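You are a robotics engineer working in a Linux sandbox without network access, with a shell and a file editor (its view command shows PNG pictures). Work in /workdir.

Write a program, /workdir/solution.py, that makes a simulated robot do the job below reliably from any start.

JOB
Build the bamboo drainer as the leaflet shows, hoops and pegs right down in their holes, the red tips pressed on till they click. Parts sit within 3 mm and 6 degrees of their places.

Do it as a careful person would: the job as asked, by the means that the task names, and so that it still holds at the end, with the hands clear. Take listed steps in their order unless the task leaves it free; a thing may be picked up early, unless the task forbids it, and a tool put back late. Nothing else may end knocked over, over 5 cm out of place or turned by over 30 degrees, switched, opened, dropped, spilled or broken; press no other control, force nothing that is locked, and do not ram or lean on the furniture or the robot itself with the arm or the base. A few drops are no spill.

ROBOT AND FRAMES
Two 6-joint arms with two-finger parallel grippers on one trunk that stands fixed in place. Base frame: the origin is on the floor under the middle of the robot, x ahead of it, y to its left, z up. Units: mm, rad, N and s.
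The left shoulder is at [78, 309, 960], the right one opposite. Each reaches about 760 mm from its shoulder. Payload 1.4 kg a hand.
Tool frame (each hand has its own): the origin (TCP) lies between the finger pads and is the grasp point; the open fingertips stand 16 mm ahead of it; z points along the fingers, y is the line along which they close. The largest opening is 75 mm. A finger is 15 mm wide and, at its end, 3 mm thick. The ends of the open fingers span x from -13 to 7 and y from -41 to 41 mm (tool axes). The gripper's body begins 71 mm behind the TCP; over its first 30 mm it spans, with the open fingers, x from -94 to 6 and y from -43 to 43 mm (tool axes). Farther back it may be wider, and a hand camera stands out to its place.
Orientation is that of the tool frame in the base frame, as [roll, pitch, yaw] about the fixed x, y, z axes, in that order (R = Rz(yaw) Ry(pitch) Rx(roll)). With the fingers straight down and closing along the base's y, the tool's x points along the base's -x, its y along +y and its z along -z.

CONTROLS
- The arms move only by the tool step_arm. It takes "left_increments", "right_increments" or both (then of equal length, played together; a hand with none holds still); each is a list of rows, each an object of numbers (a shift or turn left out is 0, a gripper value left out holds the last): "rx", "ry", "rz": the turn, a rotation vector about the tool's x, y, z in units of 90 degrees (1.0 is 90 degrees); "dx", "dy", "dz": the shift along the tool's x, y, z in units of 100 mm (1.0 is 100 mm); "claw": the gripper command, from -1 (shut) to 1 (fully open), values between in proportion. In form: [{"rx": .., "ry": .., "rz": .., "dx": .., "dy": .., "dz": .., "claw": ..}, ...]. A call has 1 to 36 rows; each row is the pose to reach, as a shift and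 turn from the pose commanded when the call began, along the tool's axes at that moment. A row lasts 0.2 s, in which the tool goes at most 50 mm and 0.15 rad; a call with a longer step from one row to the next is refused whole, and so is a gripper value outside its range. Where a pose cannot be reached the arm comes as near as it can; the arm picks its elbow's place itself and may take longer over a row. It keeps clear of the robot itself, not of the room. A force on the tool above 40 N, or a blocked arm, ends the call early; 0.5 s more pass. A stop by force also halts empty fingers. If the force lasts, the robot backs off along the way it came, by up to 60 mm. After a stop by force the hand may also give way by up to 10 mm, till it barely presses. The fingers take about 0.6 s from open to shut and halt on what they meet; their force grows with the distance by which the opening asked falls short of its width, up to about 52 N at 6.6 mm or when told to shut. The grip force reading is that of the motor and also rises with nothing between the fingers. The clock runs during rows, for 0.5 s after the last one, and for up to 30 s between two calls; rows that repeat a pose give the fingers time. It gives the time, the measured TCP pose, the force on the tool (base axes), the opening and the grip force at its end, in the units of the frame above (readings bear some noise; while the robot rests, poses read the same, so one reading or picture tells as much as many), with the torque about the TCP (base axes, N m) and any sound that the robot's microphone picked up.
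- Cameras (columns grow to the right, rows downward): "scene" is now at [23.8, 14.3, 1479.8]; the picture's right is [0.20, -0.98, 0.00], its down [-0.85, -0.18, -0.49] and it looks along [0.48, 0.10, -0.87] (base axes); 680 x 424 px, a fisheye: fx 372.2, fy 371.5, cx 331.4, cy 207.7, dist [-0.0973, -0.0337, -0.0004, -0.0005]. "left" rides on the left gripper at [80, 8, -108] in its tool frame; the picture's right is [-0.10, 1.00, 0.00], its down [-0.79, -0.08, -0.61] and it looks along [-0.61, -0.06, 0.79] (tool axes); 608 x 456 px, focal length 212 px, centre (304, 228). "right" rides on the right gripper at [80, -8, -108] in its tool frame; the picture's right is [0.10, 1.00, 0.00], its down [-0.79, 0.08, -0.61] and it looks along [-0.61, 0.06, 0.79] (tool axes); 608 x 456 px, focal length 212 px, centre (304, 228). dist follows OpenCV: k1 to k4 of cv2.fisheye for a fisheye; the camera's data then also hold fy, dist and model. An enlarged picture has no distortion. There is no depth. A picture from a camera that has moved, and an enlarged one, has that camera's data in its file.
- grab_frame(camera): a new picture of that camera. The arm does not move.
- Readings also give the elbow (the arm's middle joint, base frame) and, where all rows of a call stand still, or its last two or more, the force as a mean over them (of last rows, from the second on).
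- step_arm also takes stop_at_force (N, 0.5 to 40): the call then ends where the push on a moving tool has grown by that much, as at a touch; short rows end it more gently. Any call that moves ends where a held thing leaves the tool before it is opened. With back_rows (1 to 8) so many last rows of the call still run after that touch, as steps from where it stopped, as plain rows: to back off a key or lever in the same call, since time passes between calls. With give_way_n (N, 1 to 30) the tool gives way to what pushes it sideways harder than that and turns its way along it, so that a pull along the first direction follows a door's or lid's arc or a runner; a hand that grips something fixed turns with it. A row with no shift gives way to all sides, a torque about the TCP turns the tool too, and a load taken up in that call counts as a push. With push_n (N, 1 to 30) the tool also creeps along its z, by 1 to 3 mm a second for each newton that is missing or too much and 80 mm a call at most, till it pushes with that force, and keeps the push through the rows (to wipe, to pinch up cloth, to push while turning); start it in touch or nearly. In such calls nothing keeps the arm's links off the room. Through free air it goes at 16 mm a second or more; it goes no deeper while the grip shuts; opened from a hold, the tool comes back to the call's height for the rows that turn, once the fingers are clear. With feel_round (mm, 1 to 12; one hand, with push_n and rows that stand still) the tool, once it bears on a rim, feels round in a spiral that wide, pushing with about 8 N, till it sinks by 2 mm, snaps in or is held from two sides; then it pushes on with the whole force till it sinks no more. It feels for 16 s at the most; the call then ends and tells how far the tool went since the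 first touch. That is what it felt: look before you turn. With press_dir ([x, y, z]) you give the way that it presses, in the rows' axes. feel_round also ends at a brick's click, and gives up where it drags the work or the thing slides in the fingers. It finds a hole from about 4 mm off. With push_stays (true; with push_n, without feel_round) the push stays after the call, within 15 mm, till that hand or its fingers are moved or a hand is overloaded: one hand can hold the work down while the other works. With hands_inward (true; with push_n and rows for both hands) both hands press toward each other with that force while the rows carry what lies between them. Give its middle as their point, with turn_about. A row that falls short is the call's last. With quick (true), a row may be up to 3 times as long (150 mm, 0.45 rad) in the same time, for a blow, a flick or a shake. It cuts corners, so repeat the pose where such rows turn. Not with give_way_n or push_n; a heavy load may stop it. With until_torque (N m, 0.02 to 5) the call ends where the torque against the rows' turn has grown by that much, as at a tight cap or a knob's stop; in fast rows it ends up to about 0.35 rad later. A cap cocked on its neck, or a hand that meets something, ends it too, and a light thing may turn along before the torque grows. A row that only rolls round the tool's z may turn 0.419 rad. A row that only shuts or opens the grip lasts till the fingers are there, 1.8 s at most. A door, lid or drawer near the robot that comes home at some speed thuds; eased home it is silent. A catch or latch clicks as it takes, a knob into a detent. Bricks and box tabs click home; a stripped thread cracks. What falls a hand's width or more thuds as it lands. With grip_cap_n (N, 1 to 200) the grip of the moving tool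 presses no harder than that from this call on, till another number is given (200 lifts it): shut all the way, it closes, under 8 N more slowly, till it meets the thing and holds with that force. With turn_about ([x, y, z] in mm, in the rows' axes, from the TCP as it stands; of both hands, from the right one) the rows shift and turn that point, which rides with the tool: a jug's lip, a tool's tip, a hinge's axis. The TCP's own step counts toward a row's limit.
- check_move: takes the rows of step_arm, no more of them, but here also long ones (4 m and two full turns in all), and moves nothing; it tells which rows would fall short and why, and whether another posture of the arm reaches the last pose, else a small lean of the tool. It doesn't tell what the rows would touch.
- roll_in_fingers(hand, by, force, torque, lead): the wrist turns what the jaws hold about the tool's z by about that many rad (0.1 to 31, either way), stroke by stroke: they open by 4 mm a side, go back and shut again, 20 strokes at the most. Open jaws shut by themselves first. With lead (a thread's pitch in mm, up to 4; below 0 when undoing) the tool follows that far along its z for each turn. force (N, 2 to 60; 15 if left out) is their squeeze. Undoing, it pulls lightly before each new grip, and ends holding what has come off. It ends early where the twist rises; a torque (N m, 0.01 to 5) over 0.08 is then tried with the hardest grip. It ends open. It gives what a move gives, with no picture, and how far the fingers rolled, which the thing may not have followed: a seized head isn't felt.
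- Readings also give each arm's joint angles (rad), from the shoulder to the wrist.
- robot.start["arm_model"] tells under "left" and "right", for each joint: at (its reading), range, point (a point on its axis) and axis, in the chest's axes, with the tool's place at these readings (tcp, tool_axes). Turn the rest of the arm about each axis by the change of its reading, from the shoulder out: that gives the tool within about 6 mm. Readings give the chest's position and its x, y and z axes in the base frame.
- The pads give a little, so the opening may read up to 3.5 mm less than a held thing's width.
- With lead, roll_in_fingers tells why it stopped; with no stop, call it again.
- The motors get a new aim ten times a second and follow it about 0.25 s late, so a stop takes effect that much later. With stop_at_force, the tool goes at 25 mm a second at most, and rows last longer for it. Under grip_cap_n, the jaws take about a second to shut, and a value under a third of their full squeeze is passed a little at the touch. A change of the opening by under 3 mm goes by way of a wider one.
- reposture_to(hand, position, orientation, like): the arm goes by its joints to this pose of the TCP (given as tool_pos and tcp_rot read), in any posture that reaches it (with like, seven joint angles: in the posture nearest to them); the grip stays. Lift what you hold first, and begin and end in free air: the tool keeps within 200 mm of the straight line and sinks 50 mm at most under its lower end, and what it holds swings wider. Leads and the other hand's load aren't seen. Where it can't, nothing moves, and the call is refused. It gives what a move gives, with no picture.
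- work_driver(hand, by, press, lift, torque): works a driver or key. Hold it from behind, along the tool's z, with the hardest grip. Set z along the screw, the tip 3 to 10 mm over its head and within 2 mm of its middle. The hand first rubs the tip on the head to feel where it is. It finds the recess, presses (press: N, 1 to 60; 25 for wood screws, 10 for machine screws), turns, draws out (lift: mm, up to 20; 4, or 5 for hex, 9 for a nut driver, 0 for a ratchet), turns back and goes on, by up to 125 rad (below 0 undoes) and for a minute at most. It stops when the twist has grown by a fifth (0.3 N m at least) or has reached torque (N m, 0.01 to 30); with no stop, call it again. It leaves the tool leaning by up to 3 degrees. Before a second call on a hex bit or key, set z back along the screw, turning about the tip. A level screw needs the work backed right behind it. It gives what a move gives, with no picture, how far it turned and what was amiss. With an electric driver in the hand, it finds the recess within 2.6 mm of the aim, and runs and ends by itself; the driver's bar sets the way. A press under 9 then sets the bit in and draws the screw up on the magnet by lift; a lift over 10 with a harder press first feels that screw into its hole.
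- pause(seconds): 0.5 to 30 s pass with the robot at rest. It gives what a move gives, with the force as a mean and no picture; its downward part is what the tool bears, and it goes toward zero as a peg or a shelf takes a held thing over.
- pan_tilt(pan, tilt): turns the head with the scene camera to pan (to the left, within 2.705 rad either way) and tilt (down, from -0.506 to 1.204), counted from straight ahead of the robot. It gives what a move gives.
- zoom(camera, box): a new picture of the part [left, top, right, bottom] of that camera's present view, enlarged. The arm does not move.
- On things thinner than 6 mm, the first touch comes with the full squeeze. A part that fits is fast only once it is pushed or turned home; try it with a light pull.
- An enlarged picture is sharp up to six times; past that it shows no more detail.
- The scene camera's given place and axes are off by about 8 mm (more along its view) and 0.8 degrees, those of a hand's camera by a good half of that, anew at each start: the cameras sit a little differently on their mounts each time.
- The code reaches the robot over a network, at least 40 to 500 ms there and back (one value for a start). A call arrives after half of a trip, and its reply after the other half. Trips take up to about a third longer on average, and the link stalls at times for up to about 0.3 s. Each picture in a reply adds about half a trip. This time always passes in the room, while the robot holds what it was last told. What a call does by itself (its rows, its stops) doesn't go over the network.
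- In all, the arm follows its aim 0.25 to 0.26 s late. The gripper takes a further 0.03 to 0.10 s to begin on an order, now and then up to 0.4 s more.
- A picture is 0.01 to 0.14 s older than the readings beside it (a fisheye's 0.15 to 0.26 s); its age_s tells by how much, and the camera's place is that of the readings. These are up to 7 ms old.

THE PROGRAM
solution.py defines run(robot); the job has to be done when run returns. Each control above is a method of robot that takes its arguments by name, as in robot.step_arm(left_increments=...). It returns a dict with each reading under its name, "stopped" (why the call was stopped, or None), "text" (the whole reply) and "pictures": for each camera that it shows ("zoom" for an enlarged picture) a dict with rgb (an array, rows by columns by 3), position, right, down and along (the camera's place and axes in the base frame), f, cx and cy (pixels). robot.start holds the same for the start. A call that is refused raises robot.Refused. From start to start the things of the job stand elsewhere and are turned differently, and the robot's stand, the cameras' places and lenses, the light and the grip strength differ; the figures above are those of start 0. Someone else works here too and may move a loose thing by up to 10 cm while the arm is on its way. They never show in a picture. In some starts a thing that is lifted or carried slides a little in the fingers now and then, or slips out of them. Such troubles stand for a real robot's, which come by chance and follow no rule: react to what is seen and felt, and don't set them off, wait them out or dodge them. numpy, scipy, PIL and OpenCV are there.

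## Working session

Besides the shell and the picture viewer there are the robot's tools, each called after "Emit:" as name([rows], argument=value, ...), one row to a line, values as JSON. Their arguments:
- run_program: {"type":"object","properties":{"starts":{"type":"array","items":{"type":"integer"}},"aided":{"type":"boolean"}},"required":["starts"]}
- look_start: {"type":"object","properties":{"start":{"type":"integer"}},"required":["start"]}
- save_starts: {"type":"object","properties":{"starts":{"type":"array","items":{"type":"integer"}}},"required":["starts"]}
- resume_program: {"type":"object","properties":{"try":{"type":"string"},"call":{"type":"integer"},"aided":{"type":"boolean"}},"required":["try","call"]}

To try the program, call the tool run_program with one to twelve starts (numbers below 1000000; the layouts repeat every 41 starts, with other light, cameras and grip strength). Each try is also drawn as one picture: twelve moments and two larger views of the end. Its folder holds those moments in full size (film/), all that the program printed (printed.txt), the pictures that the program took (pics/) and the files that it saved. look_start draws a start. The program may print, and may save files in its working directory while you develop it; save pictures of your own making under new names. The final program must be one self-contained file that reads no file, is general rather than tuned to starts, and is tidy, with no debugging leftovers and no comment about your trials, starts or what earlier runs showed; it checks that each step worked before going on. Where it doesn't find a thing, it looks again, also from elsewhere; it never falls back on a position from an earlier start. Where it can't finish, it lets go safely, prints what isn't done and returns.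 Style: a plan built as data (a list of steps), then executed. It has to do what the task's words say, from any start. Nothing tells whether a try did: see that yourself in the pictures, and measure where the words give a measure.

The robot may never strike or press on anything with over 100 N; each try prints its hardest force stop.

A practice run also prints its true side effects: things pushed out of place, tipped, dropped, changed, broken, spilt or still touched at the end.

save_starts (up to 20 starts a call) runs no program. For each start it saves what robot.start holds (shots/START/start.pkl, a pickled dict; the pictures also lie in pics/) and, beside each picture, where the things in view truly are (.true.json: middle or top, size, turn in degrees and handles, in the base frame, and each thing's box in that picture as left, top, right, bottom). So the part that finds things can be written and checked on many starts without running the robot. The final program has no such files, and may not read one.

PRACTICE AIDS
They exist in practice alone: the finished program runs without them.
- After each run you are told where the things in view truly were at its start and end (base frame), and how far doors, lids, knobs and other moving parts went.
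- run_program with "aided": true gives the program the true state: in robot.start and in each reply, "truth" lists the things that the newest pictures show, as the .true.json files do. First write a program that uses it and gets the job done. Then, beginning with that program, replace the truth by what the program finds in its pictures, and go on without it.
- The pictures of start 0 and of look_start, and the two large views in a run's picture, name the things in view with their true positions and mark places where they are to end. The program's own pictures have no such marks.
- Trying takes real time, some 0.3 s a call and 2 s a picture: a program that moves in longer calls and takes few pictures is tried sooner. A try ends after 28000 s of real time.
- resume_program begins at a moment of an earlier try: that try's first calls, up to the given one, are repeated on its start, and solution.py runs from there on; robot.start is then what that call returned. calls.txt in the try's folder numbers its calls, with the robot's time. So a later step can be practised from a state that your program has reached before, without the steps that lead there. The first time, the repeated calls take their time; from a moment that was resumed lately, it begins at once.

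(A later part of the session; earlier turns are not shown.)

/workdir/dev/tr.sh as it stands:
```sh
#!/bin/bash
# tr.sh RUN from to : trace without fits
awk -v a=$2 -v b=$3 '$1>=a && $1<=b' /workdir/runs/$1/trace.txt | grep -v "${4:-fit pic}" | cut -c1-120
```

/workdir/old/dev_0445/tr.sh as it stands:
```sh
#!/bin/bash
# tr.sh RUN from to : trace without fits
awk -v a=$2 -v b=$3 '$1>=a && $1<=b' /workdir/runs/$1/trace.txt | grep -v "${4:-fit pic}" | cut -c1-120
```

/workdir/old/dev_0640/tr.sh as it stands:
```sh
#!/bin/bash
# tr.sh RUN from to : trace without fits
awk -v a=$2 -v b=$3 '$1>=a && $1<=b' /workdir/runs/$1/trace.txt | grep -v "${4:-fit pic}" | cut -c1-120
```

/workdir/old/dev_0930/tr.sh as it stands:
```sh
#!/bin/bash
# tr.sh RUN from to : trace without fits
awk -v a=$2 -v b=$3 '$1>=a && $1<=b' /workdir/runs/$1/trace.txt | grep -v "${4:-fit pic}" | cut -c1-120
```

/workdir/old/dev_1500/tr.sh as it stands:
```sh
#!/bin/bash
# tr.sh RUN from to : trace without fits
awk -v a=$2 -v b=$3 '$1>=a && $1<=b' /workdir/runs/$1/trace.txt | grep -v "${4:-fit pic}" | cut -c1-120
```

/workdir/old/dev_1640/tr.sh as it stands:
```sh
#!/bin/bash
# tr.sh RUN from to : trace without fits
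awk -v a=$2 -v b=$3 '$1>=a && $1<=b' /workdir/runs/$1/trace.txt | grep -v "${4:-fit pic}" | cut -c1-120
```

```bash
cd /workdir && bash dev/tr.sh 034_start63 140 552 'slack|settle|fit pic|look|corr|enter| go' | awk '/wriggle/{printf "\n%s w%s%s%s |", $1,$3,$4,$5; next} /bear/{printf " %s:%s", $3+0, $6; next} {print}' | sed 's/\]\[[-0-9.]*//g' | cut -c1-170
```

```text
140   go [-1.8 0.5 22.7 0.3 -0.3] F [-0 1 -0]
140  enter lean 21 [-1.8 0.5 22.7 0.3 -0.3]
143   settle True [0.2 -0.4 -0.5 0.1 -0.1]
144    fit pic 55 solids 13 sup 0.93 n 163 moved [-0.0 -0.1 -0.0 0.1 0.0]
144    fit pic 55 solids 13 sup 0.94 n 123 moved [-0.2 -0.2 0.2 -0.0 -0.0]
144   look [0.2 -0.6 24.3 0.2 -0.1] 
147   slack [2 3] [-0.6 -0.9 2.6 -2.8 1.7 -0.2]
148   settle False [-1.8 0.6 -2.8 0.7 -0.0]

150 w[1.1-1.221.2 |150   corr [-1.5 1.1 3.5] bias [0.0 0.0 0.0]
 0:19.3 0:19.0 3:16.2 3:15.5 0:17.1   go [-2.8 -0.5 19.9 0.5 -0.2] F [-6 2 -1]
156  enter lean 21 [-2.8 -0.5 19.9 0.5 -0.2]
157   slack [2 3] [0.5 -1.0 5.6 -4.3 0.9 0.6]
158   slack [2 3 4] [0.2 -1.2 3.5 -3.8 2.6 0.5]
159   settle True [-0.4 -0.1 1.4 0.4 0.1]
160    fit pic 56 solids 13 sup 0.96 n 163 moved [-0.0 0.0 0.1 -0.1 0.0]
160    fit pic 56 solids 13 sup 0.94 n 125 moved [0.3 0.9 -0.5 0.0 0.1]
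160   look [-0.5 -1.2 26.9 0.3 0.0] 
160   slack [2 3 4] [0.1 -1.3 3.5 -3.5 2.5 0.8]
161   slack [2 3] [-0.3 -1.1 4.7 -4.0 1.9 1.0]
162   settle True [-0.3 -0.3 0.8 0.2 -0.2]
162   slack [2 3] [0.4 -1.3 3.2 -3.1 1.8 0.2]

164 w[2.01.118.8 |164   corr [-0.7 0.5 1.5] bias [0.0 0.0 0.0]
 0:19.0 3:17.6 3:17.3 0:21.1   slack [3] [-1.7 1.3 -0.0 -2.6 -0.5 0.9]
169   go [-0.2 1.8 21.1 0.5 0.3] F [-5 2 -2]
169  enter lean 21 [-0.2 1.8 21.1 0.5 0.3]
171   slack [4] [0.5 -0.5 2.0 -1.3 2.9 -0.8]
172   settle True [-0.4 -0.0 -1.2 0.6 -0.0]
173    fit pic 57 solids 13 sup 0.95 n 158 moved [0.1 0.0 -0.0 -0.0 0.0]
173    fit pic 57 solids 13 sup 0.95 n 119 moved [-0.5 -0.6 0.3 0.0 -0.0]
173   look [0.3 0.6 23.5 0.6 0.0] 
173   slack [4] [0.1 -0.4 1.6 -1.2 2.9 -0.6]
174   slack [2 4] [0.2 -0.4 3.0 -2.3 3.2 -0.7]
175   slack [4] [0.2 -0.7 1.8 -1.9 2.8 -0.4]
176   settle True [-0.2 -0.7 -0.6 0.6 -0.1]
176   slack [4] [0.2 -0.6 1.4 -1.2 3.1 -0.5]

178 w[-1.70.717.7 |178   corr [-0.3 0.2 0.6] bias [0.0 0.0 0.0]
 0:17.2 3:16.6 0:22.6   slack [3] [1.5 1.3 2.1 -3.0 0.6 -0.3]
182   go [-2.4 -2.2 20.5 0.3 -0.3] F [-2 0 -0]
182  enter lean 21 [-2.4 -2.2 20.5 0.3 -0.3]
184   settle True [0.2 -0.7 -0.0 0.0 -0.0]
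185    fit pic 58 solids 13 sup 0.94 n 163 moved [0.0 0.0 0.1 -0.3 0.1]
185    fit pic 58 solids 13 sup 0.95 n 120 moved [-0.5 -0.3 -0.2 0.0 -0.1]
185   look [1.3 -0.4 25.2 -0.3 0.1] 
185   slack [2] [-0.0 -0.8 2.5 -2.1 1.8 -0.5]
186   settle True [-0.7 -0.1 0.8 0.0 -0.0]
186   slack [2 3] [0.2 -0.9 2.7 -2.8 1.9 -0.5]

188 w[1.33.36.1 |188   corr [0.0 -0.0 -0.0] bias [0.0 0.0 0.0]
 0:0.1 0:-0.2 3:-1.4 3:-1.4 6:-1.9 0:-0.1   slack [0 2] [-2.5 -0.8 2.5 -2.2 -0.4 -1.4]
195   go [2.6 1.0 26.2 -0.2 0.0] F [-4 2 -2]
195  enter lean 21 [2.6 1.0 26.2 -0.2 0.0]
197   settle True [-0.8 -0.5 -0.6 0.6 -0.1]
198    fit pic 59 solids 13 sup 0.90 n 163 moved [-0.1 -0.1 -0.0 0.5 -0.1]
198    fit pic 59 solids 13 sup 0.95 n 126 moved [0.7 0.2 -0.1 0.0 0.0]
198   look [-2.5 -1.5 24.5 1.1 -0.2] 
198   slack [2 3] [0.4 -0.9 3.5 -3.4 1.5 -0.5]
199   slack [4] [0.4 -0.1 0.5 -1.3 2.6 -0.1]
200   slack [3 4] [0.3 -0.2 1.7 -3.1 3.6 -0.4]
201   slack [3 4] [0.4 -0.0 1.1 -2.8 3.6 -0.4]
202   slack [3 4] [0.3 0.1 1.4 -3.0 3.8 -0.5]
203   settle False [-0.8 -0.8 1.8 0.4 0.1]
204    fit pic 60 solids 13 sup 0.95 n 158 moved [0.1 0.0 0.1 -0.0 -0.0]
204    fit pic 60 solids 13 sup 0.94 n 125 moved [0.2 0.3 0.7 -0.0 0.1]
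204   look [-0.9 -1.4 26.2 0.4 -0.0] 
204   slack [3 4] [0.6 0.2 2.0 -3.4 3.0 0.5]
205   slack [3 4] [0.6 0.4 1.7 -3.4 2.6 0.2]
206   slack [2 3 4] [-0.1 0.4 2.8 -4.0 3.3 -0.2]
207   slack [4] [0.2 0.4 0.5 -2.4 2.8 0.1]
208   settle False [-2.2 0.8 -2.7 0.5 -0.1]

210 w[2.3-3.917.6 |210   corr [-0.2 0.1 0.5] bias [0.0 0.0 0.0]
 0:17.8 3:16.6 3:16.6 0:17.6   go [-4.3 -1.6 22.2 0.7 -0.1] F [-5 4 -1]
215  enter lean 21 [-4.3 -1.6 22.2 0.7 -0.1]
217   slack [2 3 4] [-1.2 -0.4 3.6 -2.9 3.1 -0.6]
218   settle True [0.0 -0.7 -0.2 0.0 -0.1]
219    fit pic 61 solids 13 sup 0.93 n 163 moved [0.1 0.1 0.1 -0.1 0.0]
219    fit pic 61 solids 13 sup 0.95 n 117 moved [-0.3 -0.2 -0.6 -0.0 -0.1]
219   look [0.6 0.0 25.5 -0.0 0.0] 
219   slack [4] [-0.8 -0.3 1.6 -1.8 2.5 -0.4]
220   slack [2 3 4] [-0.3 -0.5 3.3 -3.7 2.5 -1.1]
221   slack [2 3] [-0.1 -0.8 4.1 -4.3 1.7 -1.1]
222   settle True [-0.0 0.6 1.1 0.1 0.0]

224 w[-0.62.918.4 |224   corr [-0.5 0.4 1.2] bias [0.0 0.0 0.0]
 0:17.8 3:17.0 0:25.1   slack [2 3] [-1.3 1.1 4.5 -4.1 0.1 -1.5]
228   go [2.7 0.2 24.7 -0.4 0.0] F [-3 2 -0]
228  enter lean 21 [2.7 0.2 24.7 -0.4 0.0]
229   slack [2] [0.7 -1.0 2.7 -2.2 0.1 -0.4]
231   settle True [-0.8 -0.2 -1.7 0.5 0.0]
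232    fit pic 62 solids 13 sup 0.90 n 169 moved [0.1 0.0 0.1 -0.2 0.0]
232    fit pic 62 solids 13 sup 0.95 n 118 moved [-0.3 -0.3 0.1 0.0 -0.1]
232   look [-0.1 0.8 23.3 0.3 0.1] 
233   settle True [-0.8 0.1 1.9 0.4 -0.2]
233   slack [2 3] [0.4 -1.3 2.7 -3.4 1.1 -0.3]

235 w[-0.9-1.618.5 |235   corr [-0.6 0.4 1.3] bias [0.0 0.0 0.0]
 0:16.3 0:16.5 3:13.1 3:12.8 0:15.1   slack [2 3] [1.5 0.2 3.9 -3.2 -0.7 1.1]
241   go [-1.3 -0.2 20.6 0.6 0.0] F [-6 2 -2]
241  enter lean 21 [-1.3 -0.2 20.6 0.6 0.0]
242   slack [2 3] [0.6 -0.9 3.4 -2.7 0.1 0.2]
243   slack [2] [0.5 -0.8 2.5 -2.2 1.0 0.3]
244   slack [2] [0.5 -0.9 3.0 -2.4 1.5 0.4]
245   settle True [0.3 -0.8 0.9 0.5 -0.0]
246    fit pic 63 solids 13 sup 0.90 n 171 moved [0.0 0.0 0.0 -0.2 0.1]
246    fit pic 63 solids 13 sup 0.95 n 124 moved [0.1 0.1 -0.1 -0.0 -0.0]
246   look [0.6 -0.4 26.0 0.3 0.1] 
246   slack [2] [0.4 -0.9 2.7 -2.3 1.9 0.2]
247   slack [2 3 4] [-0.1 -1.0 4.9 -4.0 2.5 0.1]
248   slack [3] [-0.1 -1.1 2.0 -2.6 2.5 -0.8]
249   settle True [-0.1 0.3 -0.9 0.6 -0.1]
249   slack [3] [0.0 -1.1 1.9 -2.5 2.3 -0.9]

251 w[1.7-0.516.5 |251   corr [0.2 -0.1 -0.4] bias [0.0 0.0 0.0]
 0:16.5 3:15.3 3:13.4 3:13.8 0:13.9   go [-0.5 0.1 22.8 0.2 -0.1] F [-6 2 -2]
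257  enter lean 21 [-0.5 0.1 22.8 0.2 -0.1]
258   settle True [0.8 -0.2 0.9 0.1 -0.1]
259    fit pic 64 solids 13 sup 0.94 n 163 moved [-0.2 -0.0 0.0 0.2 -0.1]
259    fit pic 64 solids 13 sup 0.94 n 123 moved [-0.0 -0.1 0.1 -0.0 -0.0]
259   look [0.2 -0.3 25.9 0.3 -0.2] 
260   slack [2 3] [-0.3 -1.0 4.4 -3.5 0.7 -0.7]
261   settle True [-0.5 -0.1 -0.3 0.7 -0.1]
261   slack [2 3] [-0.3 -1.3 3.8 -3.9 1.1 -0.9]

263 w[-2.10.221.9 |263   corr [-1.8 1.4 4.1] bias [0.0 0.0 0.0]
 0:18.7 0:17.7 0:17.8 3:14.9 3:14.6 0:21.3   slack [2 3] [1.9 0.7 4.8 -5.0 0.6 -0.8]
270   go [-2.1 -1.3 20.5 0.4 -0.4] F [-5 3 -2]
270  enter lean 21 [-2.1 -1.3 20.5 0.4 -0.4]
271   slack [2 3] [0.4 -1.0 5.1 -3.6 1.5 0.0]
272   slack [2 3] [-0.4 -1.5 7.4 -5.2 2.3 -0.1]
273   slack [2 3] [-0.2 -1.4 3.8 -2.5 2.3 -0.3]
274   slack [2 3] [-0.6 -1.5 4.8 -3.0 2.5 -0.5]
275   settle False [2.0 -1.8 3.3 -0.0 -0.2]
276    fit pic 65 solids 13 sup 0.95 n 162 moved [0.0 0.0 0.1 -0.0 -0.0]
276    fit pic 65 solids 13 sup 0.96 n 107 moved [-0.0 -0.3 -0.3 0.1 -0.1]
276   look [2.2 -1.6 28.7 -0.1 -0.1] 
276   slack [2 3] [0.3 -1.6 5.4 -4.0 2.2 -0.2]
277   slack [2 3 4] [-0.4 -1.5 4.9 -2.7 2.6 -0.2]
278   slack [2 3] [0.0 -1.6 5.7 -3.2 2.3 0.1]
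279   slack [2 3] [0.2 -1.9 7.2 -4.8 1.5 -0.4]
280   slack [2 3] [-0.7 -2.1 6.5 -4.5 1.9 -0.1]
281   settle False [3.5 -1.6 5.4 -0.2 -0.0]
282    fit pic 66 solids 13 sup 0.95 n 162 moved [-0.0 0.0 0.1 -0.0 -0.0]
282    fit pic 66 solids 13 sup 0.97 n 99 moved [0.4 -0.0 0.1 0.1 0.0]
282   look [3.1 -1.6 30.4 -0.3 -0.1] 
282   slack [2 3] [-0.2 -2.0 5.2 -3.7 1.5 -0.0]
283   slack [2 3] [-0.2 -2.0 5.5 -3.9 1.5 -0.0]
284   slack [2 3] [-0.3 -2.0 6.1 -4.4 1.5 -0.0]
285   slack [2 3] [-0.2 -2.1 5.9 -4.3 1.5 -0.0]
286   slack [2 3] [-0.2 -2.1 5.8 -4.2 1.5 -0.0]
287   settle False [3.2 -1.7 5.5 -0.3 -0.1]
288    fit pic 67 solids 13 sup 0.95 n 162 moved [-0.0 0.0 0.1 -0.0 -0.0]
288    fit pic 67 solids 13 sup 0.98 n 97 moved [0.0 0.1 0.0 0.1 -0.0]
288   look [3.2 -1.7 30.5 -0.4 -0.1] 
288   slack [2 3] [-0.2 -2.1 5.8 -4.2 1.5 -0.0]
289   slack [2 3] [-0.5 -2.2 6.0 -4.2 1.5 -0.2]
290   slack [2 3] [-0.2 -2.0 5.6 -4.2 1.3 0.0]
291   slack [2 3] [0.1 -2.1 6.5 -4.7 1.3 0.2]
292   slack [2 3] [-0.4 -1.9 5.3 -4.1 1.6 -0.1]
293   settle False [3.0 -1.6 6.0 -0.4 -0.1]
294    fit pic 68 solids 13 sup 0.96 n 162 moved [-0.0 0.0 0.0 -0.0 0.0]
294    fit pic 68 solids 13 sup 0.98 n 99 moved [0.1 -0.0 -0.1 0.0 0.0]
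294   look [2.9 -1.6 31.1 -0.4 -0.1] 
294   slack [2 3] [-0.2 -1.9 6.1 -4.6 1.5 -0.0]
295   slack [1 2 3] [-0.3 -2.6 10.7 -7.7 1.5 -0.1]
296   slack [2 3] [-0.6 -2.4 6.2 -4.4 1.6 -0.2]
297   slack [1 2 3] [-0.3 -2.6 7.4 -6.3 1.2 -0.3]
298   settle False [1.6 -1.5 6.7 -0.1 -0.1]
298   slack [1 2 3] [0.3 -2.5 6.6 -5.7 0.8 -0.1]

301 w[3.00.427.9 |301   corr [-3.8 2.8 9.2] bias [0.0 0.0 0.0]
 0:25.5 0:25.4 3:17.9 3:17.4 0:23.6   slack [2 3] [-1.1 0.2 6.2 -7.0 -1.7 -1.6]
307   go [1.0 1.6 24.0 0.2 0.0] F [-5 2 -2]
307  enter lean 21 [1.0 1.6 24.0 0.2 0.0]
308   slack [2 3] [0.4 -1.1 5.7 -4.0 1.5 0.2]
309   slack [2 3 4] [-0.2 -1.1 4.8 -3.4 2.6 -0.0]
310   slack [2 3 4] [0.6 -1.3 5.3 -3.7 3.0 -0.2]
311   slack [2 3 4] [0.7 -1.2 4.1 -3.0 3.5 -0.5]
312   settle False [0.6 -1.1 0.6 0.3 -0.0]
313    fit pic 69 solids 13 sup 0.95 n 162 moved [0.0 0.0 0.0 -0.1 0.0]
313    fit pic 69 solids 13 sup 0.94 n 117 moved [-0.7 -0.9 0.4 -0.1 -0.2]
313   look [1.5 -0.0 25.3 0.4 0.1] 
313   slack [2 4] [1.1 -1.2 2.5 -2.0 2.5 -0.3]
314   slack [4] [0.7 -1.4 2.0 -2.0 2.8 0.2]
315   slack [2 3] [0.7 -1.4 3.5 -3.2 2.5 1.1]
316   slack [2 3] [0.7 -1.4 3.9 -3.7 2.5 1.9]
317   settle False [0.4 -0.4 2.3 0.5 0.1]
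317   slack [2 3 5] [0.7 -1.4 4.1 -3.9 2.5 2.7]

319 w[1.1-1.818.5 |319   corr [-0.5 0.4 1.3] bias [0.0 0.0 0.0]
 0:21.3 3:16.2 3:16.7 0:23.6   slack [2 3] [0.6 0.6 4.8 -5.9 -0.2 -1.8]
324   go [-1.0 -1.6 22.4 0.3 -0.5] F [-6 3 -1]
324  enter lean 21 [-1.0 -1.6 22.4 0.3 -0.5]
326   slack [4] [-0.5 -0.6 2.1 -0.3 3.1 1.9]
328   slack [4 5] [-0.3 -0.6 2.1 -2.0 2.6 2.7]
329   settle False [-0.2 -0.3 -0.2 0.4 -0.0]
330    fit pic 70 solids 13 sup 0.93 n 163 moved [-0.0 0.0 0.1 -0.1 -0.0]
330    fit pic 70 solids 13 sup 0.94 n 124 moved [-0.1 0.7 -0.3 -0.0 0.1]
330   look [0.0 -0.8 25.1 0.4 -0.1] 
330   slack [2 3 5] [0.1 -1.0 3.2 -2.7 2.1 2.7]
331   slack [2 3 4] [-0.6 -1.1 4.9 -4.5 2.8 2.5]
332   slack [5] [-0.4 -0.8 2.3 -1.9 2.3 2.6]
333   slack [5] [-0.4 -0.7 1.3 -2.0 2.2 2.6]
334   settle False [-1.1 0.7 -0.4 0.7 0.1]
334   slack [5] [-0.5 -0.7 1.1 -2.5 2.1 2.8]

336 w[1.52.217.0 |336   corr [-0.0 0.0 0.0] bias [0.0 0.0 0.0]
 0:17.7 3:11.3 3:10.8 0:12.2   go [1.1 1.1 21.8 0.3 0.3] F [-6 2 -2]
341  enter lean 21 [1.1 1.1 21.8 0.3 0.3]
343   slack [2 4] [0.2 0.1 -2.8 0.5 2.8 1.7]
344   slack [4 5] [0.0 -0.4 0.6 -0.4 3.5 3.0]
345   slack [3 4] [-0.1 -0.6 2.2 -2.8 3.5 2.3]
346   settle False [0.4 -1.0 0.2 0.5 -0.1]
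347    fit pic 71 solids 13 sup 0.94 n 162 moved [-0.1 -0.0 -0.0 0.1 0.0]
347    fit pic 71 solids 13 sup 0.94 n 125 moved [1.0 1.3 0.0 -0.0 0.2]
347   look [-0.9 -2.9 25.2 0.6 -0.2] 
347   slack [4] [-0.1 -0.6 1.9 -1.5 3.2 2.5]
348   slack [4] [-0.3 -0.9 1.5 -1.4 3.8 2.4]
349   slack [4 5] [-0.1 -0.9 -0.2 -1.2 4.2 2.5]
350   slack [4] [0.1 -0.8 -0.6 -1.2 3.8 2.5]
351   slack [4 5] [0.2 -0.8 -0.4 -0.9 3.9 2.5]
352   settle False [0.1 -1.6 0.6 0.4 -0.2]
353    fit pic 72 solids 13 sup 0.95 n 162 moved [0.0 0.0 0.0 -0.0 0.0]
353    fit pic 72 solids 13 sup 0.95 n 123 moved [0.2 0.1 0.1 -0.0 0.0]
353   look [-0.0 -1.9 25.6 0.5 -0.2] 
353   slack [4] [-0.2 -0.6 -1.3 0.1 4.0 2.3]
354   slack [2 4] [-0.1 -0.7 -3.4 1.1 4.0 2.4]
355   slack [4] [-0.3 -0.7 -1.1 0.1 3.9 2.2]
356   slack [4] [-0.3 -0.8 -0.0 -0.6 3.9 2.2]
357   settle False [-2.3 -0.9 -0.1 0.9 -0.2]
357   slack [4] [0.0 -0.9 -0.8 -0.8 3.7 2.2]

359 w[-0.9-1.121.0 |359   corr [-1.4 1.1 3.4] bias [0.0 0.0 0.0]
 0:20.0 0:20.1 3:17.0 3:16.9 0:18.9   go [-4.5 -1.5 21.4 1.0 0.0] F [-6 2 -3]
365  enter lean 21 [-4.5 -1.5 21.4 1.0 0.0]
367   slack [4] [-0.3 -0.6 2.2 -0.7 2.7 1.9]
368   slack [4] [-0.0 -0.6 0.8 -0.3 2.9 1.8]
369   slack [2] [-0.4 -0.6 3.5 -2.3 2.4 1.1]
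370   settle False [0.5 -0.1 -0.7 0.2 -0.2]
371    fit pic 73 solids 13 sup 0.94 n 162 moved [0.0 0.0 0.1 -0.2 0.0]
371    fit pic 73 solids 13 sup 0.95 n 119 moved [-0.5 -0.5 0.1 -0.0 -0.0]
371   look [1.3 0.4 24.2 0.0 -0.2] 
372   settle True [0.2 0.1 1.3 0.3 -0.2]
372   slack [2 3] [0.2 -0.9 3.3 -2.7 2.1 -0.1]

374 w[2.3-0.218.3 |374   corr [-0.5 0.4 1.1] bias [0.0 0.0 0.0]
 0:18.4 3:17.2 3:16.7 0:18.3   go [1.3 -0.7 24.5 -0.2 -0.1] F [-5 2 -2]
379  enter lean 21 [1.3 -0.7 24.5 -0.2 -0.1]
380   settle True [0.1 0.6 -1.3 0.3 0.0]
381    fit pic 74 solids 13 sup 0.93 n 166 moved [0.1 0.0 -0.0 -0.0 0.0]
381    fit pic 74 solids 13 sup 0.95 n 117 moved [-0.4 -0.1 -0.0 0.0 0.0]
381   look [0.7 1.1 23.7 0.3 -0.0] 
381   slack [2] [-0.9 -0.8 2.8 -2.3 0.3 0.1]
382   slack [2 3] [-0.5 -0.7 3.7 -2.9 1.6 0.2]
383   slack [2 3] [-0.2 -1.3 4.4 -3.2 2.3 0.6]
384   slack [4] [-0.8 -1.0 1.5 -1.5 3.6 0.8]
385   settle False [-2.7 0.3 -1.4 0.9 -0.0]
385   slack [4] [-0.5 -0.9 0.1 -1.6 2.9 1.2]

387 w[1.72.521.0 |387   corr [-1.4 1.1 3.4] bias [0.0 0.0 0.0]
 0:18.3 0:17.8 3:16.4 3:16.8 0:20.3   slack [3] [0.7 0.8 2.3 -2.5 -0.5 -1.9]
393   go [-0.7 0.2 20.6 0.3 -0.3] F [-7 4 -1]
393  enter lean 21 [-0.7 0.2 20.6 0.3 -0.3]
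395   slack [2 3] [-0.1 -1.0 3.8 -2.5 1.0 1.4]
397   settle True [-0.3 -0.1 1.5 0.5 -0.0]
398    fit pic 75 solids 13 sup 0.89 n 170 moved [0.1 -0.0 -0.0 0.0 -0.0]
398    fit pic 75 solids 13 sup 0.94 n 123 moved [0.2 -0.1 -0.3 -0.0 -0.0]
398   look [-0.5 0.6 26.8 0.5 -0.0] 
399   slack [2 3] [-0.1 -1.0 5.2 -4.9 2.3 2.0]
400   slack [2 3 4] [-0.9 -0.9 2.8 -3.2 2.8 2.3]
401   slack [4] [-0.3 -1.1 1.3 -1.8 3.0 2.2]
402   settle False [-2.1 -0.2 -2.2 0.9 -0.1]
402   slack [4] [-0.5 -1.0 -0.3 -1.2 3.4 2.1]

404 w[0.92.019.6 |404   corr [-0.9 0.7 2.1] bias [0.0 0.0 0.0]
 0:17.9 0:19.6 3:17.0 3:17.2 0:18.4   go [-0.9 0.7 22.3 0.3 0.2] F [-6 3 -1]
410  enter lean 22 [-0.9 0.7 22.3 0.3 0.2]
412   settle True [0.4 -0.3 -1.2 0.4 0.2]
413    fit pic 76 solids 13 sup 0.88 n 172 moved [0.1 -0.0 0.0 -0.1 0.0]
413    fit pic 76 solids 13 sup 0.94 n 123 moved [0.6 0.6 -0.1 0.0 0.1]
413   look [0.1 -0.2 23.8 0.3 0.1] 
413   slack [2 3] [-0.5 -1.1 4.3 -3.2 1.0 0.8]
414   slack [2 3] [0.8 -1.2 2.5 -2.7 0.6 1.4]
415   settle True [-0.7 -0.0 -0.1 0.4 -0.0]

417 w[2.9-2.423.7 |417   corr [-2.4 1.9 5.6] bias [0.0 0.0 0.0]
 0:18.7 0:16.8 0:15.8 3:14.0 3:10.8 3:8.1 3:7.2 0:11.1   slack [2 3] [-0.6 0.4 4.1 -4.2 0.2 -0.0]
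426   go [1.4 -2.4 20.5 0.7 -0.0] F [-5 3 -2]
426  enter lean 21 [1.4 -2.4 20.5 0.7 -0.0]
427   slack [2 3] [0.2 -1.0 3.2 -3.5 0.9 0.5]
428   slack [3] [0.2 -0.4 1.1 -3.1 2.0 1.1]
429   slack [3] [0.5 0.1 0.2 -2.6 2.4 1.1]
430   slack [3 4] [0.2 0.3 0.5 -3.4 2.8 1.4]
431   settle False [-0.3 -0.1 0.7 0.3 0.1]
432    fit pic 77 solids 13 sup 0.94 n 163 moved [-0.1 -0.1 -0.0 0.1 -0.0]
432    fit pic 77 solids 13 sup 0.95 n 125 moved [-0.0 -0.6 1.1 -0.1 -0.1]
432   look [-0.7 0.3 24.7 0.5 0.1] 
432   slack [4] [0.1 0.4 0.1 -2.3 2.8 1.9]
433   slack [5] [0.4 0.5 -1.1 -1.5 2.3 2.7]
434   settle True [0.5 0.4 -0.1 0.3 0.2]
434   slack [5] [0.3 0.4 -0.7 -1.6 1.7 3.3]

436 w[1.6-0.713.6 |436   corr [1.2 -0.9 -2.8] bias [-2.4 1.9 5.6]
 0:13.4 3:12.3 3:11.5 0:15.3   slack [3] [0.0 1.1 1.0 -3.3 -0.5 -0.7]
441   go [-3.9 0.9 21.4 0.5 -0.0] F [-4 1 -2]
441  enter lean 22 [-3.9 0.9 21.4 0.5 -0.0]
444   slack [2] [1.2 -0.4 2.5 -2.1 1.7 2.0]
445   slack [2 3 5] [1.1 -0.8 2.7 -2.7 1.9 3.1]
446   settle False [-0.7 0.7 -3.6 0.1 0.2]
447    fit pic 78 solids 13 sup 0.95 n 163 moved [0.0 -0.0 -0.0 -0.0 -0.0]
447    fit pic 78 solids 13 sup 0.94 n 121 moved [-0.6 -0.3 -0.2 -0.0 -0.1]
447   look [-0.1 1.0 21.6 0.1 0.2] 
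447   slack [5] [0.7 -0.8 0.9 -1.3 1.7 3.1]
448   slack [5] [0.9 -0.7 0.2 -1.6 1.4 2.7]
449   slack [3] [0.4 -0.8 0.3 -2.7 1.8 2.3]
450   slack [2 3] [0.5 -1.3 4.0 -4.6 1.7 2.5]
451   settle False [1.1 -0.8 1.4 -0.1 0.0]
451   slack [2 3 5] [0.6 -1.2 2.8 -2.5 1.8 2.6]

453 w[2.7-3.018.9 |453   corr [-0.7 0.5 1.6] bias [-1.2 0.9 2.8]
 0:20.8 3:15.8 3:15.3 0:19.1   slack [0 2 3] [2.6 0.2 5.7 -5.4 -1.2 -0.3]
458   go [-1.8 -2.0 22.8 0.4 -0.2] F [-5 2 -1]
458  enter lean 22 [-1.8 -2.0 22.8 0.4 -0.2]
460   slack [2 4] [-0.1 -0.1 3.2 -2.2 2.8 1.1]
463   settle False [-0.7 -0.6 -0.2 0.5 0.0]
464    fit pic 79 solids 13 sup 0.95 n 162 moved [-0.0 0.0 0.1 -0.1 0.0]
464    fit pic 79 solids 13 sup 0.95 n 126 moved [-0.1 -0.0 -0.4 0.0 0.0]
464   look [-0.5 -0.6 25.3 0.4 0.0] 
464   slack [2 3 4] [-0.1 -1.0 3.4 -3.0 2.5 1.7]
465   slack [2 3] [0.0 -0.6 3.2 -2.9 1.8 2.4]
466   slack [5] [-0.2 -0.1 1.5 -2.4 1.3 3.2]
467   settle True [-0.1 -0.3 0.3 0.3 0.2]
467   slack [5] [-0.1 0.4 -1.0 -0.3 1.0 3.9]

469 w[-0.60.414.5 |469   corr [0.9 -0.7 -2.1] bias [-1.9 1.5 4.4]
 0:14.0 3:12.4 3:12.3 0:18.1   go [-0.6 0.8 20.8 0.4 0.3] F [-6 3 -2]
474  enter lean 22 [-0.6 0.8 20.8 0.4 0.3]
476   slack [5] [0.3 -0.0 -2.0 0.6 0.9 2.5]
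477   slack [2 5] [0.4 0.1 -3.2 1.4 1.1 2.6]
478   slack [5] [0.7 -0.0 -0.9 0.5 1.5 2.6]
479   settle False [0.5 -0.6 0.4 0.0 -0.0]
480    fit pic 80 solids 13 sup 0.94 n 162 moved [-0.0 0.0 0.0 -0.0 0.0]
480    fit pic 80 solids 13 sup 0.95 n 123 moved [0.2 0.0 0.2 -0.0 -0.0]
480   look [0.4 -0.6 25.3 0.0 -0.0] 
481   slack [2] [-0.3 -0.3 -3.5 1.5 2.4 2.1]
482   slack [2] [0.3 -0.1 -4.6 1.6 2.0 2.4]
483   settle True [0.3 -0.7 1.7 0.1 0.0]
483   slack [5] [0.8 -0.3 -0.1 -0.1 1.7 2.6]

485 w[2.1-2.518.9 |485   corr [-0.7 0.5 1.6] bias [-1.0 0.8 2.2]
 0:19.5 3:14.4 3:14.3 0:16.0   go [-1.5 -1.0 22.0 0.4 0.1] F [-4 2 -1]
490  enter lean 22 [-1.5 -1.0 22.0 0.4 0.1]
494   settle True [0.2 -0.7 0.8 0.0 -0.0]
495    fit pic 81 solids 13 sup 0.95 n 163 moved [-0.0 0.0 0.0 -0.1 0.0]
495    fit pic 81 solids 13 sup 0.95 n 124 moved [-0.4 -0.1 -0.3 -0.0 -0.1]
495   look [0.8 -0.4 26.1 -0.1 0.1] 
496   slack [2 3 5] [1.2 -0.8 4.7 -4.5 0.9 3.5]
497   slack [2 3 5] [0.3 -1.0 3.3 -3.6 1.8 2.9]
498   slack [2 3 5] [0.2 -1.1 2.8 -3.1 1.9 3.1]
499   settle False [-0.1 -0.2 -1.2 0.3 0.1]
499   slack [5] [0.7 -0.9 0.5 -0.7 1.7 3.5]

501 w[4.70.821.1 |501   corr [-1.5 1.1 3.4] bias [-1.7 1.3 3.9]
 0:19.9 0:16.3 0:16.6 3:13.6 3:13.4 0:20.1   slack [2 3] [-1.5 0.5 5.7 -5.4 -0.4 -1.2]
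508   go [1.3 -0.3 19.4 0.6 0.2] F [0 0 0]
508  enter lean 21 [1.3 -0.3 19.4 0.6 0.2]
510   slack [2 3] [0.4 -0.4 3.5 -2.8 2.1 1.4]
511   slack [4 5] [-0.1 0.3 -1.1 0.2 3.1 2.5]
513   settle False [3.8 -1.6 2.3 -0.4 -0.1]
514    fit pic 82 solids 13 sup 0.95 n 162 moved [-0.0 0.0 0.0 -0.0 -0.0]
514    fit pic 82 solids 13 sup 0.96 n 114 moved [0.2 -0.7 0.6 0.0 -0.1]
514   look [3.6 -0.8 26.8 -0.4 0.0] 
515   settle True [0.8 0.3 1.7 0.0 0.0]
516    fit pic 83 solids 13 sup 0.95 n 162 moved [-0.0 0.0 0.0 -0.0 -0.0]
516    fit pic 83 solids 13 sup 0.95 n 123 moved [-0.3 -0.1 0.1 0.0 0.0]
516   look [1.1 0.4 26.6 0.0 -0.0] 
516   slack [5] [0.2 0.5 1.6 -2.0 1.6 2.6]
517   slack [5] [0.9 0.7 1.5 -1.9 0.2 2.5]
518   slack [5] [0.8 0.7 -1.1 -0.1 0.5 2.6]
519   slack [2] [0.1 0.6 -2.7 0.2 0.9 2.1]
520   settle False [2.7 -2.1 3.2 -0.1 -0.1]
520   slack [5] [0.7 0.6 0.1 -0.4 1.0 2.5]

523 w[-3.6-2.810.4 |523   corr [0.0 -0.0 -0.0] bias [-3.2 2.4 7.3]
 0:10.0 3:10.2 0:16.0   slack [3] [2.4 1.4 1.0 -2.6 -0.7 1.9]
527   go [-2.5 -1.1 18.6 0.4 0.1] F [-6 2 -2]
527  enter lean 22 [-2.5 -1.1 18.6 0.4 0.1]
529   slack [4] [-0.3 -0.3 2.1 -1.2 2.8 -0.3]
530   slack [4] [0.2 -0.3 2.4 -1.2 2.6 -0.3]
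531   slack [4] [0.2 -0.3 2.3 -0.9 2.9 -0.3]
532   settle False [-3.9 1.6 -2.1 0.6 -0.0]
533    fit pic 84 solids 13 sup 0.94 n 162 moved [0.0 -0.0 -0.1 0.0 0.0]
533    fit pic 84 solids 13 sup 0.95 n 121 moved [0.7 1.2 -0.6 -0.0 0.1]
533   look [-4.7 0.4 23.5 0.7 -0.1] 
533   slack [4] [-0.0 -0.2 0.5 -1.6 3.1 -0.3]
534   settle True [-0.6 -0.4 -1.1 0.2 0.1]
535    fit pic 85 solids 13 sup 0.95 n 162 moved [-0.0 0.0 0.0 -0.0 0.0]
535    fit pic 85 solids 13 sup 0.95 n 126 moved [0.2 0.9 0.0 0.1 0.1]
535   look [-0.7 -1.3 23.9 0.1 -0.0] 
536   settle True [-0.6 0.7 1.7 -0.3 0.1]

538 w[4.7-2.79.2 |538   corr [0.0 -0.0 -0.0] bias [-3.2 2.4 7.3]
 0:1.0 0:-7.5 0:-7.3 3:-8.1 6:-9.3 6:-9.7 0:-8.2   slack [3] [-1.1 -0.3 -0.5 3.3 0.5 -0.2]
546   slack [3] [-1.3 -0.1 -1.1 5.4 0.5 -0.4]
547   slack [3] [-1.3 -0.3 -0.2 4.3 0.6 -0.3]
548   settle False [2.8 -1.3 1.1 -0.7 0.2]
549    fit pic 86 solids 13 sup 0.92 n 98 moved [-0.8 -0.4 -0.1 0.0 0.1]
549   look [5.0 -2.2 -8.0 -0.7 0.1] 
549    fit pic 86 solids 13 sup 0.93 n 121 moved [-0.0 0.0 -1.0 0.4 -0.1]
549  SEEN tall hoop [-0.1 -0.1 -1.0 0.4 -0.1]
550   opening 24.3 grip 0.1
550   slack [3] [-1.6 -0.0 -1.4 2.9 0.8 0.2]
552    fit pic 87 solids 13 sup 0.94 n 101 moved [1.1 0.7 0.8 -0.0 -0.0]
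552    fit pic 87 solids 13 sup 0.94 n 146 moved [-0.1 -0.1 -0.3 -0.3 -0.1]
552  SEEN tall hoop [-0.1 -0.1 -0.3 -0.3 -0.1]
```

```bash
cd /workdir && for r in "031_start100 108 130" "031_start86 165 190" "031_start99 106 125" "031_start99 163 175" "033_start20 440 458" "033_start22 106 125"; do set -- $r; echo; echo -n $1; bash dev/tr.sh $1 $2 $3 'slack|settle|fit pic|corr|enter| go' | awk '/wriggle/{printf "\n%s w%s%s%s |", $1,$3,$4,$5; next} /bear/{printf " %s:%s", $3+0, $6; next} /look/{printf " {%s %s %s %s %s %s %s %s}", $(NF-7),$(NF-6),$(NF-5),$(NF-4),$(NF-3),$(NF-2),$(NF-1),$NF; next} {print}' | sed 's/\]\[[-0-9.]*//g' | cut -c1-200; done; sed -n 1,60p dev/parts.py
```

```text
031_start100108    fit pic 56 solids 13 sup 0.90 n 132 moved [-0.1 0.1 -0.1 -0.0 -0.0]
108    fit pic 56 solids 14 sup 0.88 n 206 moved [0.2 0.4 0.6 -0.1 -0.0]
 {[0.4 0.6 -2.0] tilt true 2 mine 1}108  enter lean 30 [-3.0 0.4 27.3 0.6 -0.3]
110   slack [2 3] [-0.5 0.7 -4.9 4.1 1.2 -0.2]
111   slack [3] [-0.7 0.5 -2.5 2.6 1.3 -0.4]
112   settle True [-0.5 0.7 -1.5 0.1 -0.0]
113    fit pic 57 solids 13 sup 0.88 n 168 moved [-0.0 0.1 -0.1 0.0 0.0]
113    fit pic 57 solids 13 sup 0.92 n 79 moved [0.2 -0.2 -0.1 -0.1 -0.0]
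 {[0.2 0.2 -1.9] tilt true 1 mine 1}113   slack [2 3] [-0.3 0.5 -3.3 3.0 1.1 -0.1]
114   settle True [0.1 0.0 0.7 0.1 0.0]
114   slack [2 3] [-0.6 0.9 -4.6 4.4 1.3 -0.3]

117 w[0.5-1.015.4 |117   corr [0.2 -0.7 -1.3] bias [0.0 0.0 0.0]
 0:16.7 3:10.5 3:9.3 3:9.2 0:7.1   go [0.0 1.9 23.3 0.3 0.0] F [-0 0 -2]
123  enter lean 31 [0.0 1.9 23.3 0.3 0.0]
126   settle True [0.6 -0.0 1.5 0.1 -0.1]
127    fit pic 58 solids 13 sup 0.89 n 166 moved [-0.1 0.0 0.0 0.2 0.0]
127    fit pic 58 solids 13 sup 0.92 n 81 moved [-0.3 0.1 -0.6 -0.0 -0.0]
 {[-0.4 0.1 -1.6] tilt true 1 mine 1}

031_start86165    fit pic 69 solids 13 sup 0.87 n 125 moved [0.0 -0.1 -0.1 0.1 0.0]
165    fit pic 69 solids 27 sup 0.86 n 315 moved [-0.4 1.2 1.0 -0.1 0.1]
 {[0.2 0.7 -1.1] tilt true 2 mine 2}165  enter lean 19 [-4.3 0.6 26.2 1.5 -0.3]
167   settle True [0.8 -0.6 -1.2 0.3 0.0]
168    fit pic 70 solids 13 sup 0.92 n 154 moved [0.0 0.0 0.1 0.0 -0.0]
168    fit pic 70 solids 11 sup 0.94 n 82 moved [-0.1 1.0 0.3 -0.0 0.1]
 {[0.2 0.9 -0.7] tilt true 1 mine 0}168   slack [2 3] [0.6 0.5 -4.0 4.3 -0.0 0.5]
169   settle True [0.0 -0.6 0.5 0.4 -0.1]
169   slack [2 3] [0.9 0.7 -3.5 3.2 -0.0 0.3]

171 w[2.5-0.816.4 |171   corr [0.1 -0.2 -0.5] bias [0.0 0.0 0.0]
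 0:16.2 3:12.2 3:10.0 3:8.2 3:7.3 0:6.1   go [1.3 -1.6 25.9 -0.4 -0.2] F [-1 -0 -2]
178  enter lean 21 [1.3 -1.6 25.9 -0.4 -0.2]
179   settle True [0.8 -0.7 0.9 -0.3 -0.2]
180    fit pic 71 solids 13 sup 0.92 n 155 moved [-0.0 0.0 0.1 -0.0 0.0]
180    fit pic 71 solids 11 sup 0.94 n 81 moved [-1.0 -0.9 0.1 0.0 -0.1]
 {[0.6 0.6 -1.0] tilt true 1 mine 1}181   slack [2] [0.5 -0.1 2.9 -1.7 -0.4 0.8]
182   slack [2 3] [0.1 -0.3 2.7 -3.1 -0.4 0.8]
183   settle True [0.1 -0.0 -1.0 -0.1 0.1]

185 w[-0.8-1.25.4 |185   corr [0.0 -0.0 -0.0] bias [0.1 -0.2 -0.5]
 0:5.0 3:-1.4 3:-1.6 6:-3.1 6:-3.3

031_start99106    fit pic 55 solids 13 sup 0.92 n 133 moved [0.0 -0.0 0.1 0.0 -0.0]
106    fit pic 55 solids 14 sup 0.88 n 208 moved [1.1 1.8 0.9 0.2 0.1]
 {[1.1 -1.0 -1.7] tilt true 2 mine 1}106  enter lean 19 [-4.6 -1.2 21.7 0.7 -0.3]
111   settle False [-1.5 -0.2 1.3 0.9 -0.3]
112    fit pic 56 solids 13 sup 0.93 n 157 moved [0.0 -0.0 0.1 0.1 -0.0]
112    fit pic 56 solids 13 sup 0.94 n 116 moved [-0.0 -0.1 -0.7 -0.1 0.1]
 {[1.5 -1.0 -1.4] tilt true 1 mine 1}112   slack [2] [-0.4 -0.4 2.6 -0.1 0.0 -1.0]
113   slack [2] [-0.2 -0.3 3.6 -2.3 0.4 -1.1]
115   settle True [-0.8 0.6 -0.3 0.6 -0.1]

117 w[0.9-0.915.1 |117   corr [0.8 -0.2 -1.6] bias [0.0 0.0 0.0]
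 0:14.7 3:11.0 3:10.1 0:10.1   go [1.1 -0.1 23.6 -0.0 0.1] F [-2 0 -2]
122  enter lean 21 [1.1 -0.1 23.6 -0.0 0.1]
123   settle True [0.6 -0.3 0.1 0.1 -0.2]
124    fit pic 57 solids 13 sup 0.93 n 157 moved [0.0 0.0 0.1 -0.0 0.0]
124    fit pic 57 solids 13 sup 0.94 n 113 moved [0.5 0.0 0.3 -0.1 0.0]
 {[1.2 -0.1 -1.1] tilt true 1 mine 1}125   slack [2] [-0.5 -0.0 2.6 -2.4 0.7 -0.7]

031_start99163    fit pic 69 solids 13 sup 0.89 n 134 moved [-0.1 -0.0 0.1 -0.1 -0.0]
163    fit pic 69 solids 27 sup 0.90 n 273 moved [0.0 0.2 -0.4 -0.0 0.1]
 {[1.0 -0.3 -1.0] tilt true 1 mine 0}163  enter lean 17 [-1.1 -0.1 27.4 0.2 -0.2]
164   settle True [-0.3 -0.5 0.7 0.2 0.1]
165    fit pic 70 solids 13 sup 0.89 n 164 moved [0.0 -0.0 -0.0 0.1 -0.0]
165    fit pic 70 solids 11 sup 0.96 n 78 moved [-0.0 -0.3 -0.1 -0.0 0.0]
 {[1.7 -0.3 -0.6] tilt true 0 mine 0}166   settle True [-0.2 0.3 1.1 0.2 0.1]

168 w[0.82.09.7 |168   corr [0.0 -0.0 -0.0] bias [0.0 0.0 0.0]
 0:9.6 3:9.1 0:9.8   go [2.5 -0.2 25.4 -0.4 0.0] F [-0 0 -3]
172  enter lean 17 [2.5 -0.2 25.4 -0.4 0.0]
173   settle True [0.7 -0.8 1.6 -0.0 -0.0]
174    fit pic 71 solids 13 sup 0.91 n 164 moved [-0.0 -0.0 0.0 -0.0 -0.0]
174    fit pic 71 solids 11 sup 0.96 n 79 moved [0.5 0.7 -0.2 0.0 0.1]
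 {[1.0 -0.4 -0.6] tilt true 0 mine 0}175   slack [2 3] [0.3 -0.0 3.4 -4.1 0.9 -0.0]

033_start20440    fit pic 117 solids 13 sup 0.87 n 145 moved [-0.0 -0.1 0.0 0.1 -0.0]
440    fit pic 117 solids 40 sup 0.86 n 385 moved [0.1 1.2 -0.1 0.1 0.1]
 {[-0.1 0.8 -0.6] tilt true 1 mine 0}440  enter lean 37 [-1.1 -0.1 26.5 0.2 -0.1]
445   settle False [0.3 -0.9 -0.7 0.1 0.0]
446    fit pic 118 solids 13 sup 0.87 n 170 moved [-0.0 0.0 0.1 0.1 -0.0]
446    fit pic 118 solids 9 sup 0.91 n 64 moved [0.2 -0.0 0.5 -0.1 0.0]
 {[-0.0 0.0 -0.2] tilt true 1 mine 0}448   settle True [0.8 -0.6 1.2 -0.0 -0.0]
448   slack [2] [0.6 -0.8 2.6 -2.1 1.4 -0.2]

451 w[1.50.912.7 |451   corr [3.5 -0.3 -3.2] bias [0.0 0.0 0.0]
 0:11.9 3:9.7 3:9.6 0:13.4   slack [3] [-1.5 0.8 2.1 -2.7 -0.2 1.2]
456   go [-3.3 1.3 18.7 0.2 0.2] F [-3 2 -2]
456  enter lean 37 [-3.3 1.3 18.7 0.2 0.2]
458   settle True [0.4 0.3 0.2 -0.4 -0.1]

033_start22106    fit pic 52 solids 13 sup 0.92 n 127 moved [-0.1 0.0 0.1 0.0 -0.0]
106    fit pic 52 solids 14 sup 0.92 n 218 moved [-0.5 0.3 0.3 0.0 -0.1]
 {[-1.5 0.2 -0.8] tilt true 1 mine 1}106  enter lean 20 [-0.2 -0.3 31.6 0.1 -0.1]
107   settle True [-0.5 0.0 1.1 0.1 -0.1]
108    fit pic 53 solids 13 sup 0.93 n 158 moved [-0.0 0.0 0.2 0.0 -0.0]
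108    fit pic 53 solids 13 sup 0.94 n 106 moved [0.3 -0.0 -0.2 -0.2 -0.0]
 {[-0.9 -0.5 -0.9] tilt true 1 mine 1}110   settle True [-0.2 -0.3 0.0 0.2 -0.0]

112 w[0.81.814.1 |112   corr [1.3 -0.6 -2.4] bias [0.0 0.0 0.0]
 0:13.6 3:10.6 3:10.5 0:10.8   go [1.8 0.8 26.7 -0.5 -0.1] F [-2 1 -2]
117  enter lean 21 [1.8 0.8 26.7 -0.5 -0.1]
119   settle True [-0.2 -0.7 0.8 -0.2 -0.1]
120    fit pic 54 solids 13 sup 0.94 n 158 moved [-0.0 0.0 0.1 0.1 -0.0]
120    fit pic 54 solids 13 sup 0.95 n 103 moved [0.4 1.1 -0.5 -0.0 0.1]
 {[-0.9 -0.5 -0.4] tilt true 0 mine 0}121   slack [2 3] [0.1 -0.1 2.9 -2.7 2.0 -0.2]
122   slack [3] [0.8 -0.0 2.5 -2.9 0.5 0.5]
123   settle True [-0.3 0.6 0.7 -0.2 0.2]

125 w[-1.80.73.9 |125   corr [0.0 -0.0 -0.0] bias [1.3 -0.6 -2.4]


# ---------------------------------------------------------------- the drainer's parts

@dataclass(eq=False)
class Kind:
    """A kind of thing.  A part's frame lies in the middle of its lower end, a board's in that of its top face."""
    name: str
    solids: list
    tint: str                # its colour, and
    probes: list             # points at which that shows from above
    turns: int               # in how many ways it can be turned and still be the same
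    height: float = 0.0
    width: float = 0.0       # between the fingers
    grips: tuple = ()        # heights at which it can be held
    in_fingers: float = 3.0  # how far ahead of the TCP it is held
    squeeze: float = 200.0   # N
    travel: float = 0.0      # how deep it goes into its place
    feel: float = 3.0        # how widely it is circled to find the way in
    push: tuple = (0, 6)     # the least and the most with which it is pressed home (N)
    feet: tuple = ((0, 0, 0),)
    lying: object = None     # its pose when it lies on the level
    slots: tuple = ()        # the parts that come in it: kind, x, y, z


def upright_rod(bottom, top, radius, x=0.0, y=0.0, **more):
    return Rod([x, y, bottom], [x, y, top], radius, **more)


def on_its_side(height, radius, roll=0.0):
    return frame(rot_about('y', np.pi / 2) @ rot_about('z', roll), (-height / 2, 0, radius))


ROUND = 72
BOARD_THICKNESS, PACKING_THICKNESS = 25.0, 20.0
NUB_LENGTH, TENON_LENGTH, LEG_LENGTH, CUP_FLOOR, HALF_SPAN = 8.0, 16.0, 18.0, 4.0, 45.0

# On the base, whose ring lies toward +x.
HOOP_ROWS = (-138.15, -106.15, -74.15, -42.15)
LONG_PEG_HOLES = ((4.65, 52.15), (71.65, 52.15))
SHORT_PEG_HOLES = ((4.65, -47.85), (71.65, -47.85))
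RING_MIDDLE, RING_HEIGHT = (123.5, 2.2), 12.0
HOLES = np.array([(x, side * HALF_SPAN, 0.0) for x in HOOP_ROWS for side in (1, -1)]
                 + [(x, y, 0.0) for x, y in LONG_PEG_HOLES + SHORT_PEG_HOLES])
BOARD = box((-163.5, 163.5), (-84.0, 84.0), (-BOARD_THICKNESS, 0.0))
RING = upright_rod(0.0, RING_HEIGHT, 33.4, *RING_MIDDLE, bore=30.1, rims='ab')
MOUTHS = [upright_rod(-0.01, 0.0, radius, x, y, rims='b') for (x, y, _), radius in zip(HOLES, [2.9] * 8 + [4.9] * 4)]


def hoop(name, height):
    bar, corner = height - 3.0, 14.0
    bend = np.linspace(0, np.pi / 2, 5)
    half = [(HALF_SPAN, 2.5)] + list(zip(HALF_SPAN - corner * (1 - np.cos(bend)), bar - corner * (1 - np.sin(bend))))
    line = [(0, y, z) for y, z in half] + [(0, -y, z) for y, z in half[::-1]]
    solids = [Rod(a, b, 2.95, rims='ab', bend=True) for a, b in zip(line, line[1:])]
    solids += [upright_rod(0.0, 2.5, 1.7, y=y, radius_b=2.95, rims='ab') for y in (HALF_SPAN, -HALF_SPAN)]
    return Kind(name, solids, 'grey', [(0, y, bar) for y in (-20, 20)], 2, height, width=6.0, grips=(bar,),
                in_fingers=-5.0, travel=LEG_LENGTH, feel=6.0, push=(6, 15),
                feet=((0, HALF_SPAN, 0), (0, -HALF_SPAN, 0)), lying=on_its_side(height, 3.0))
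```

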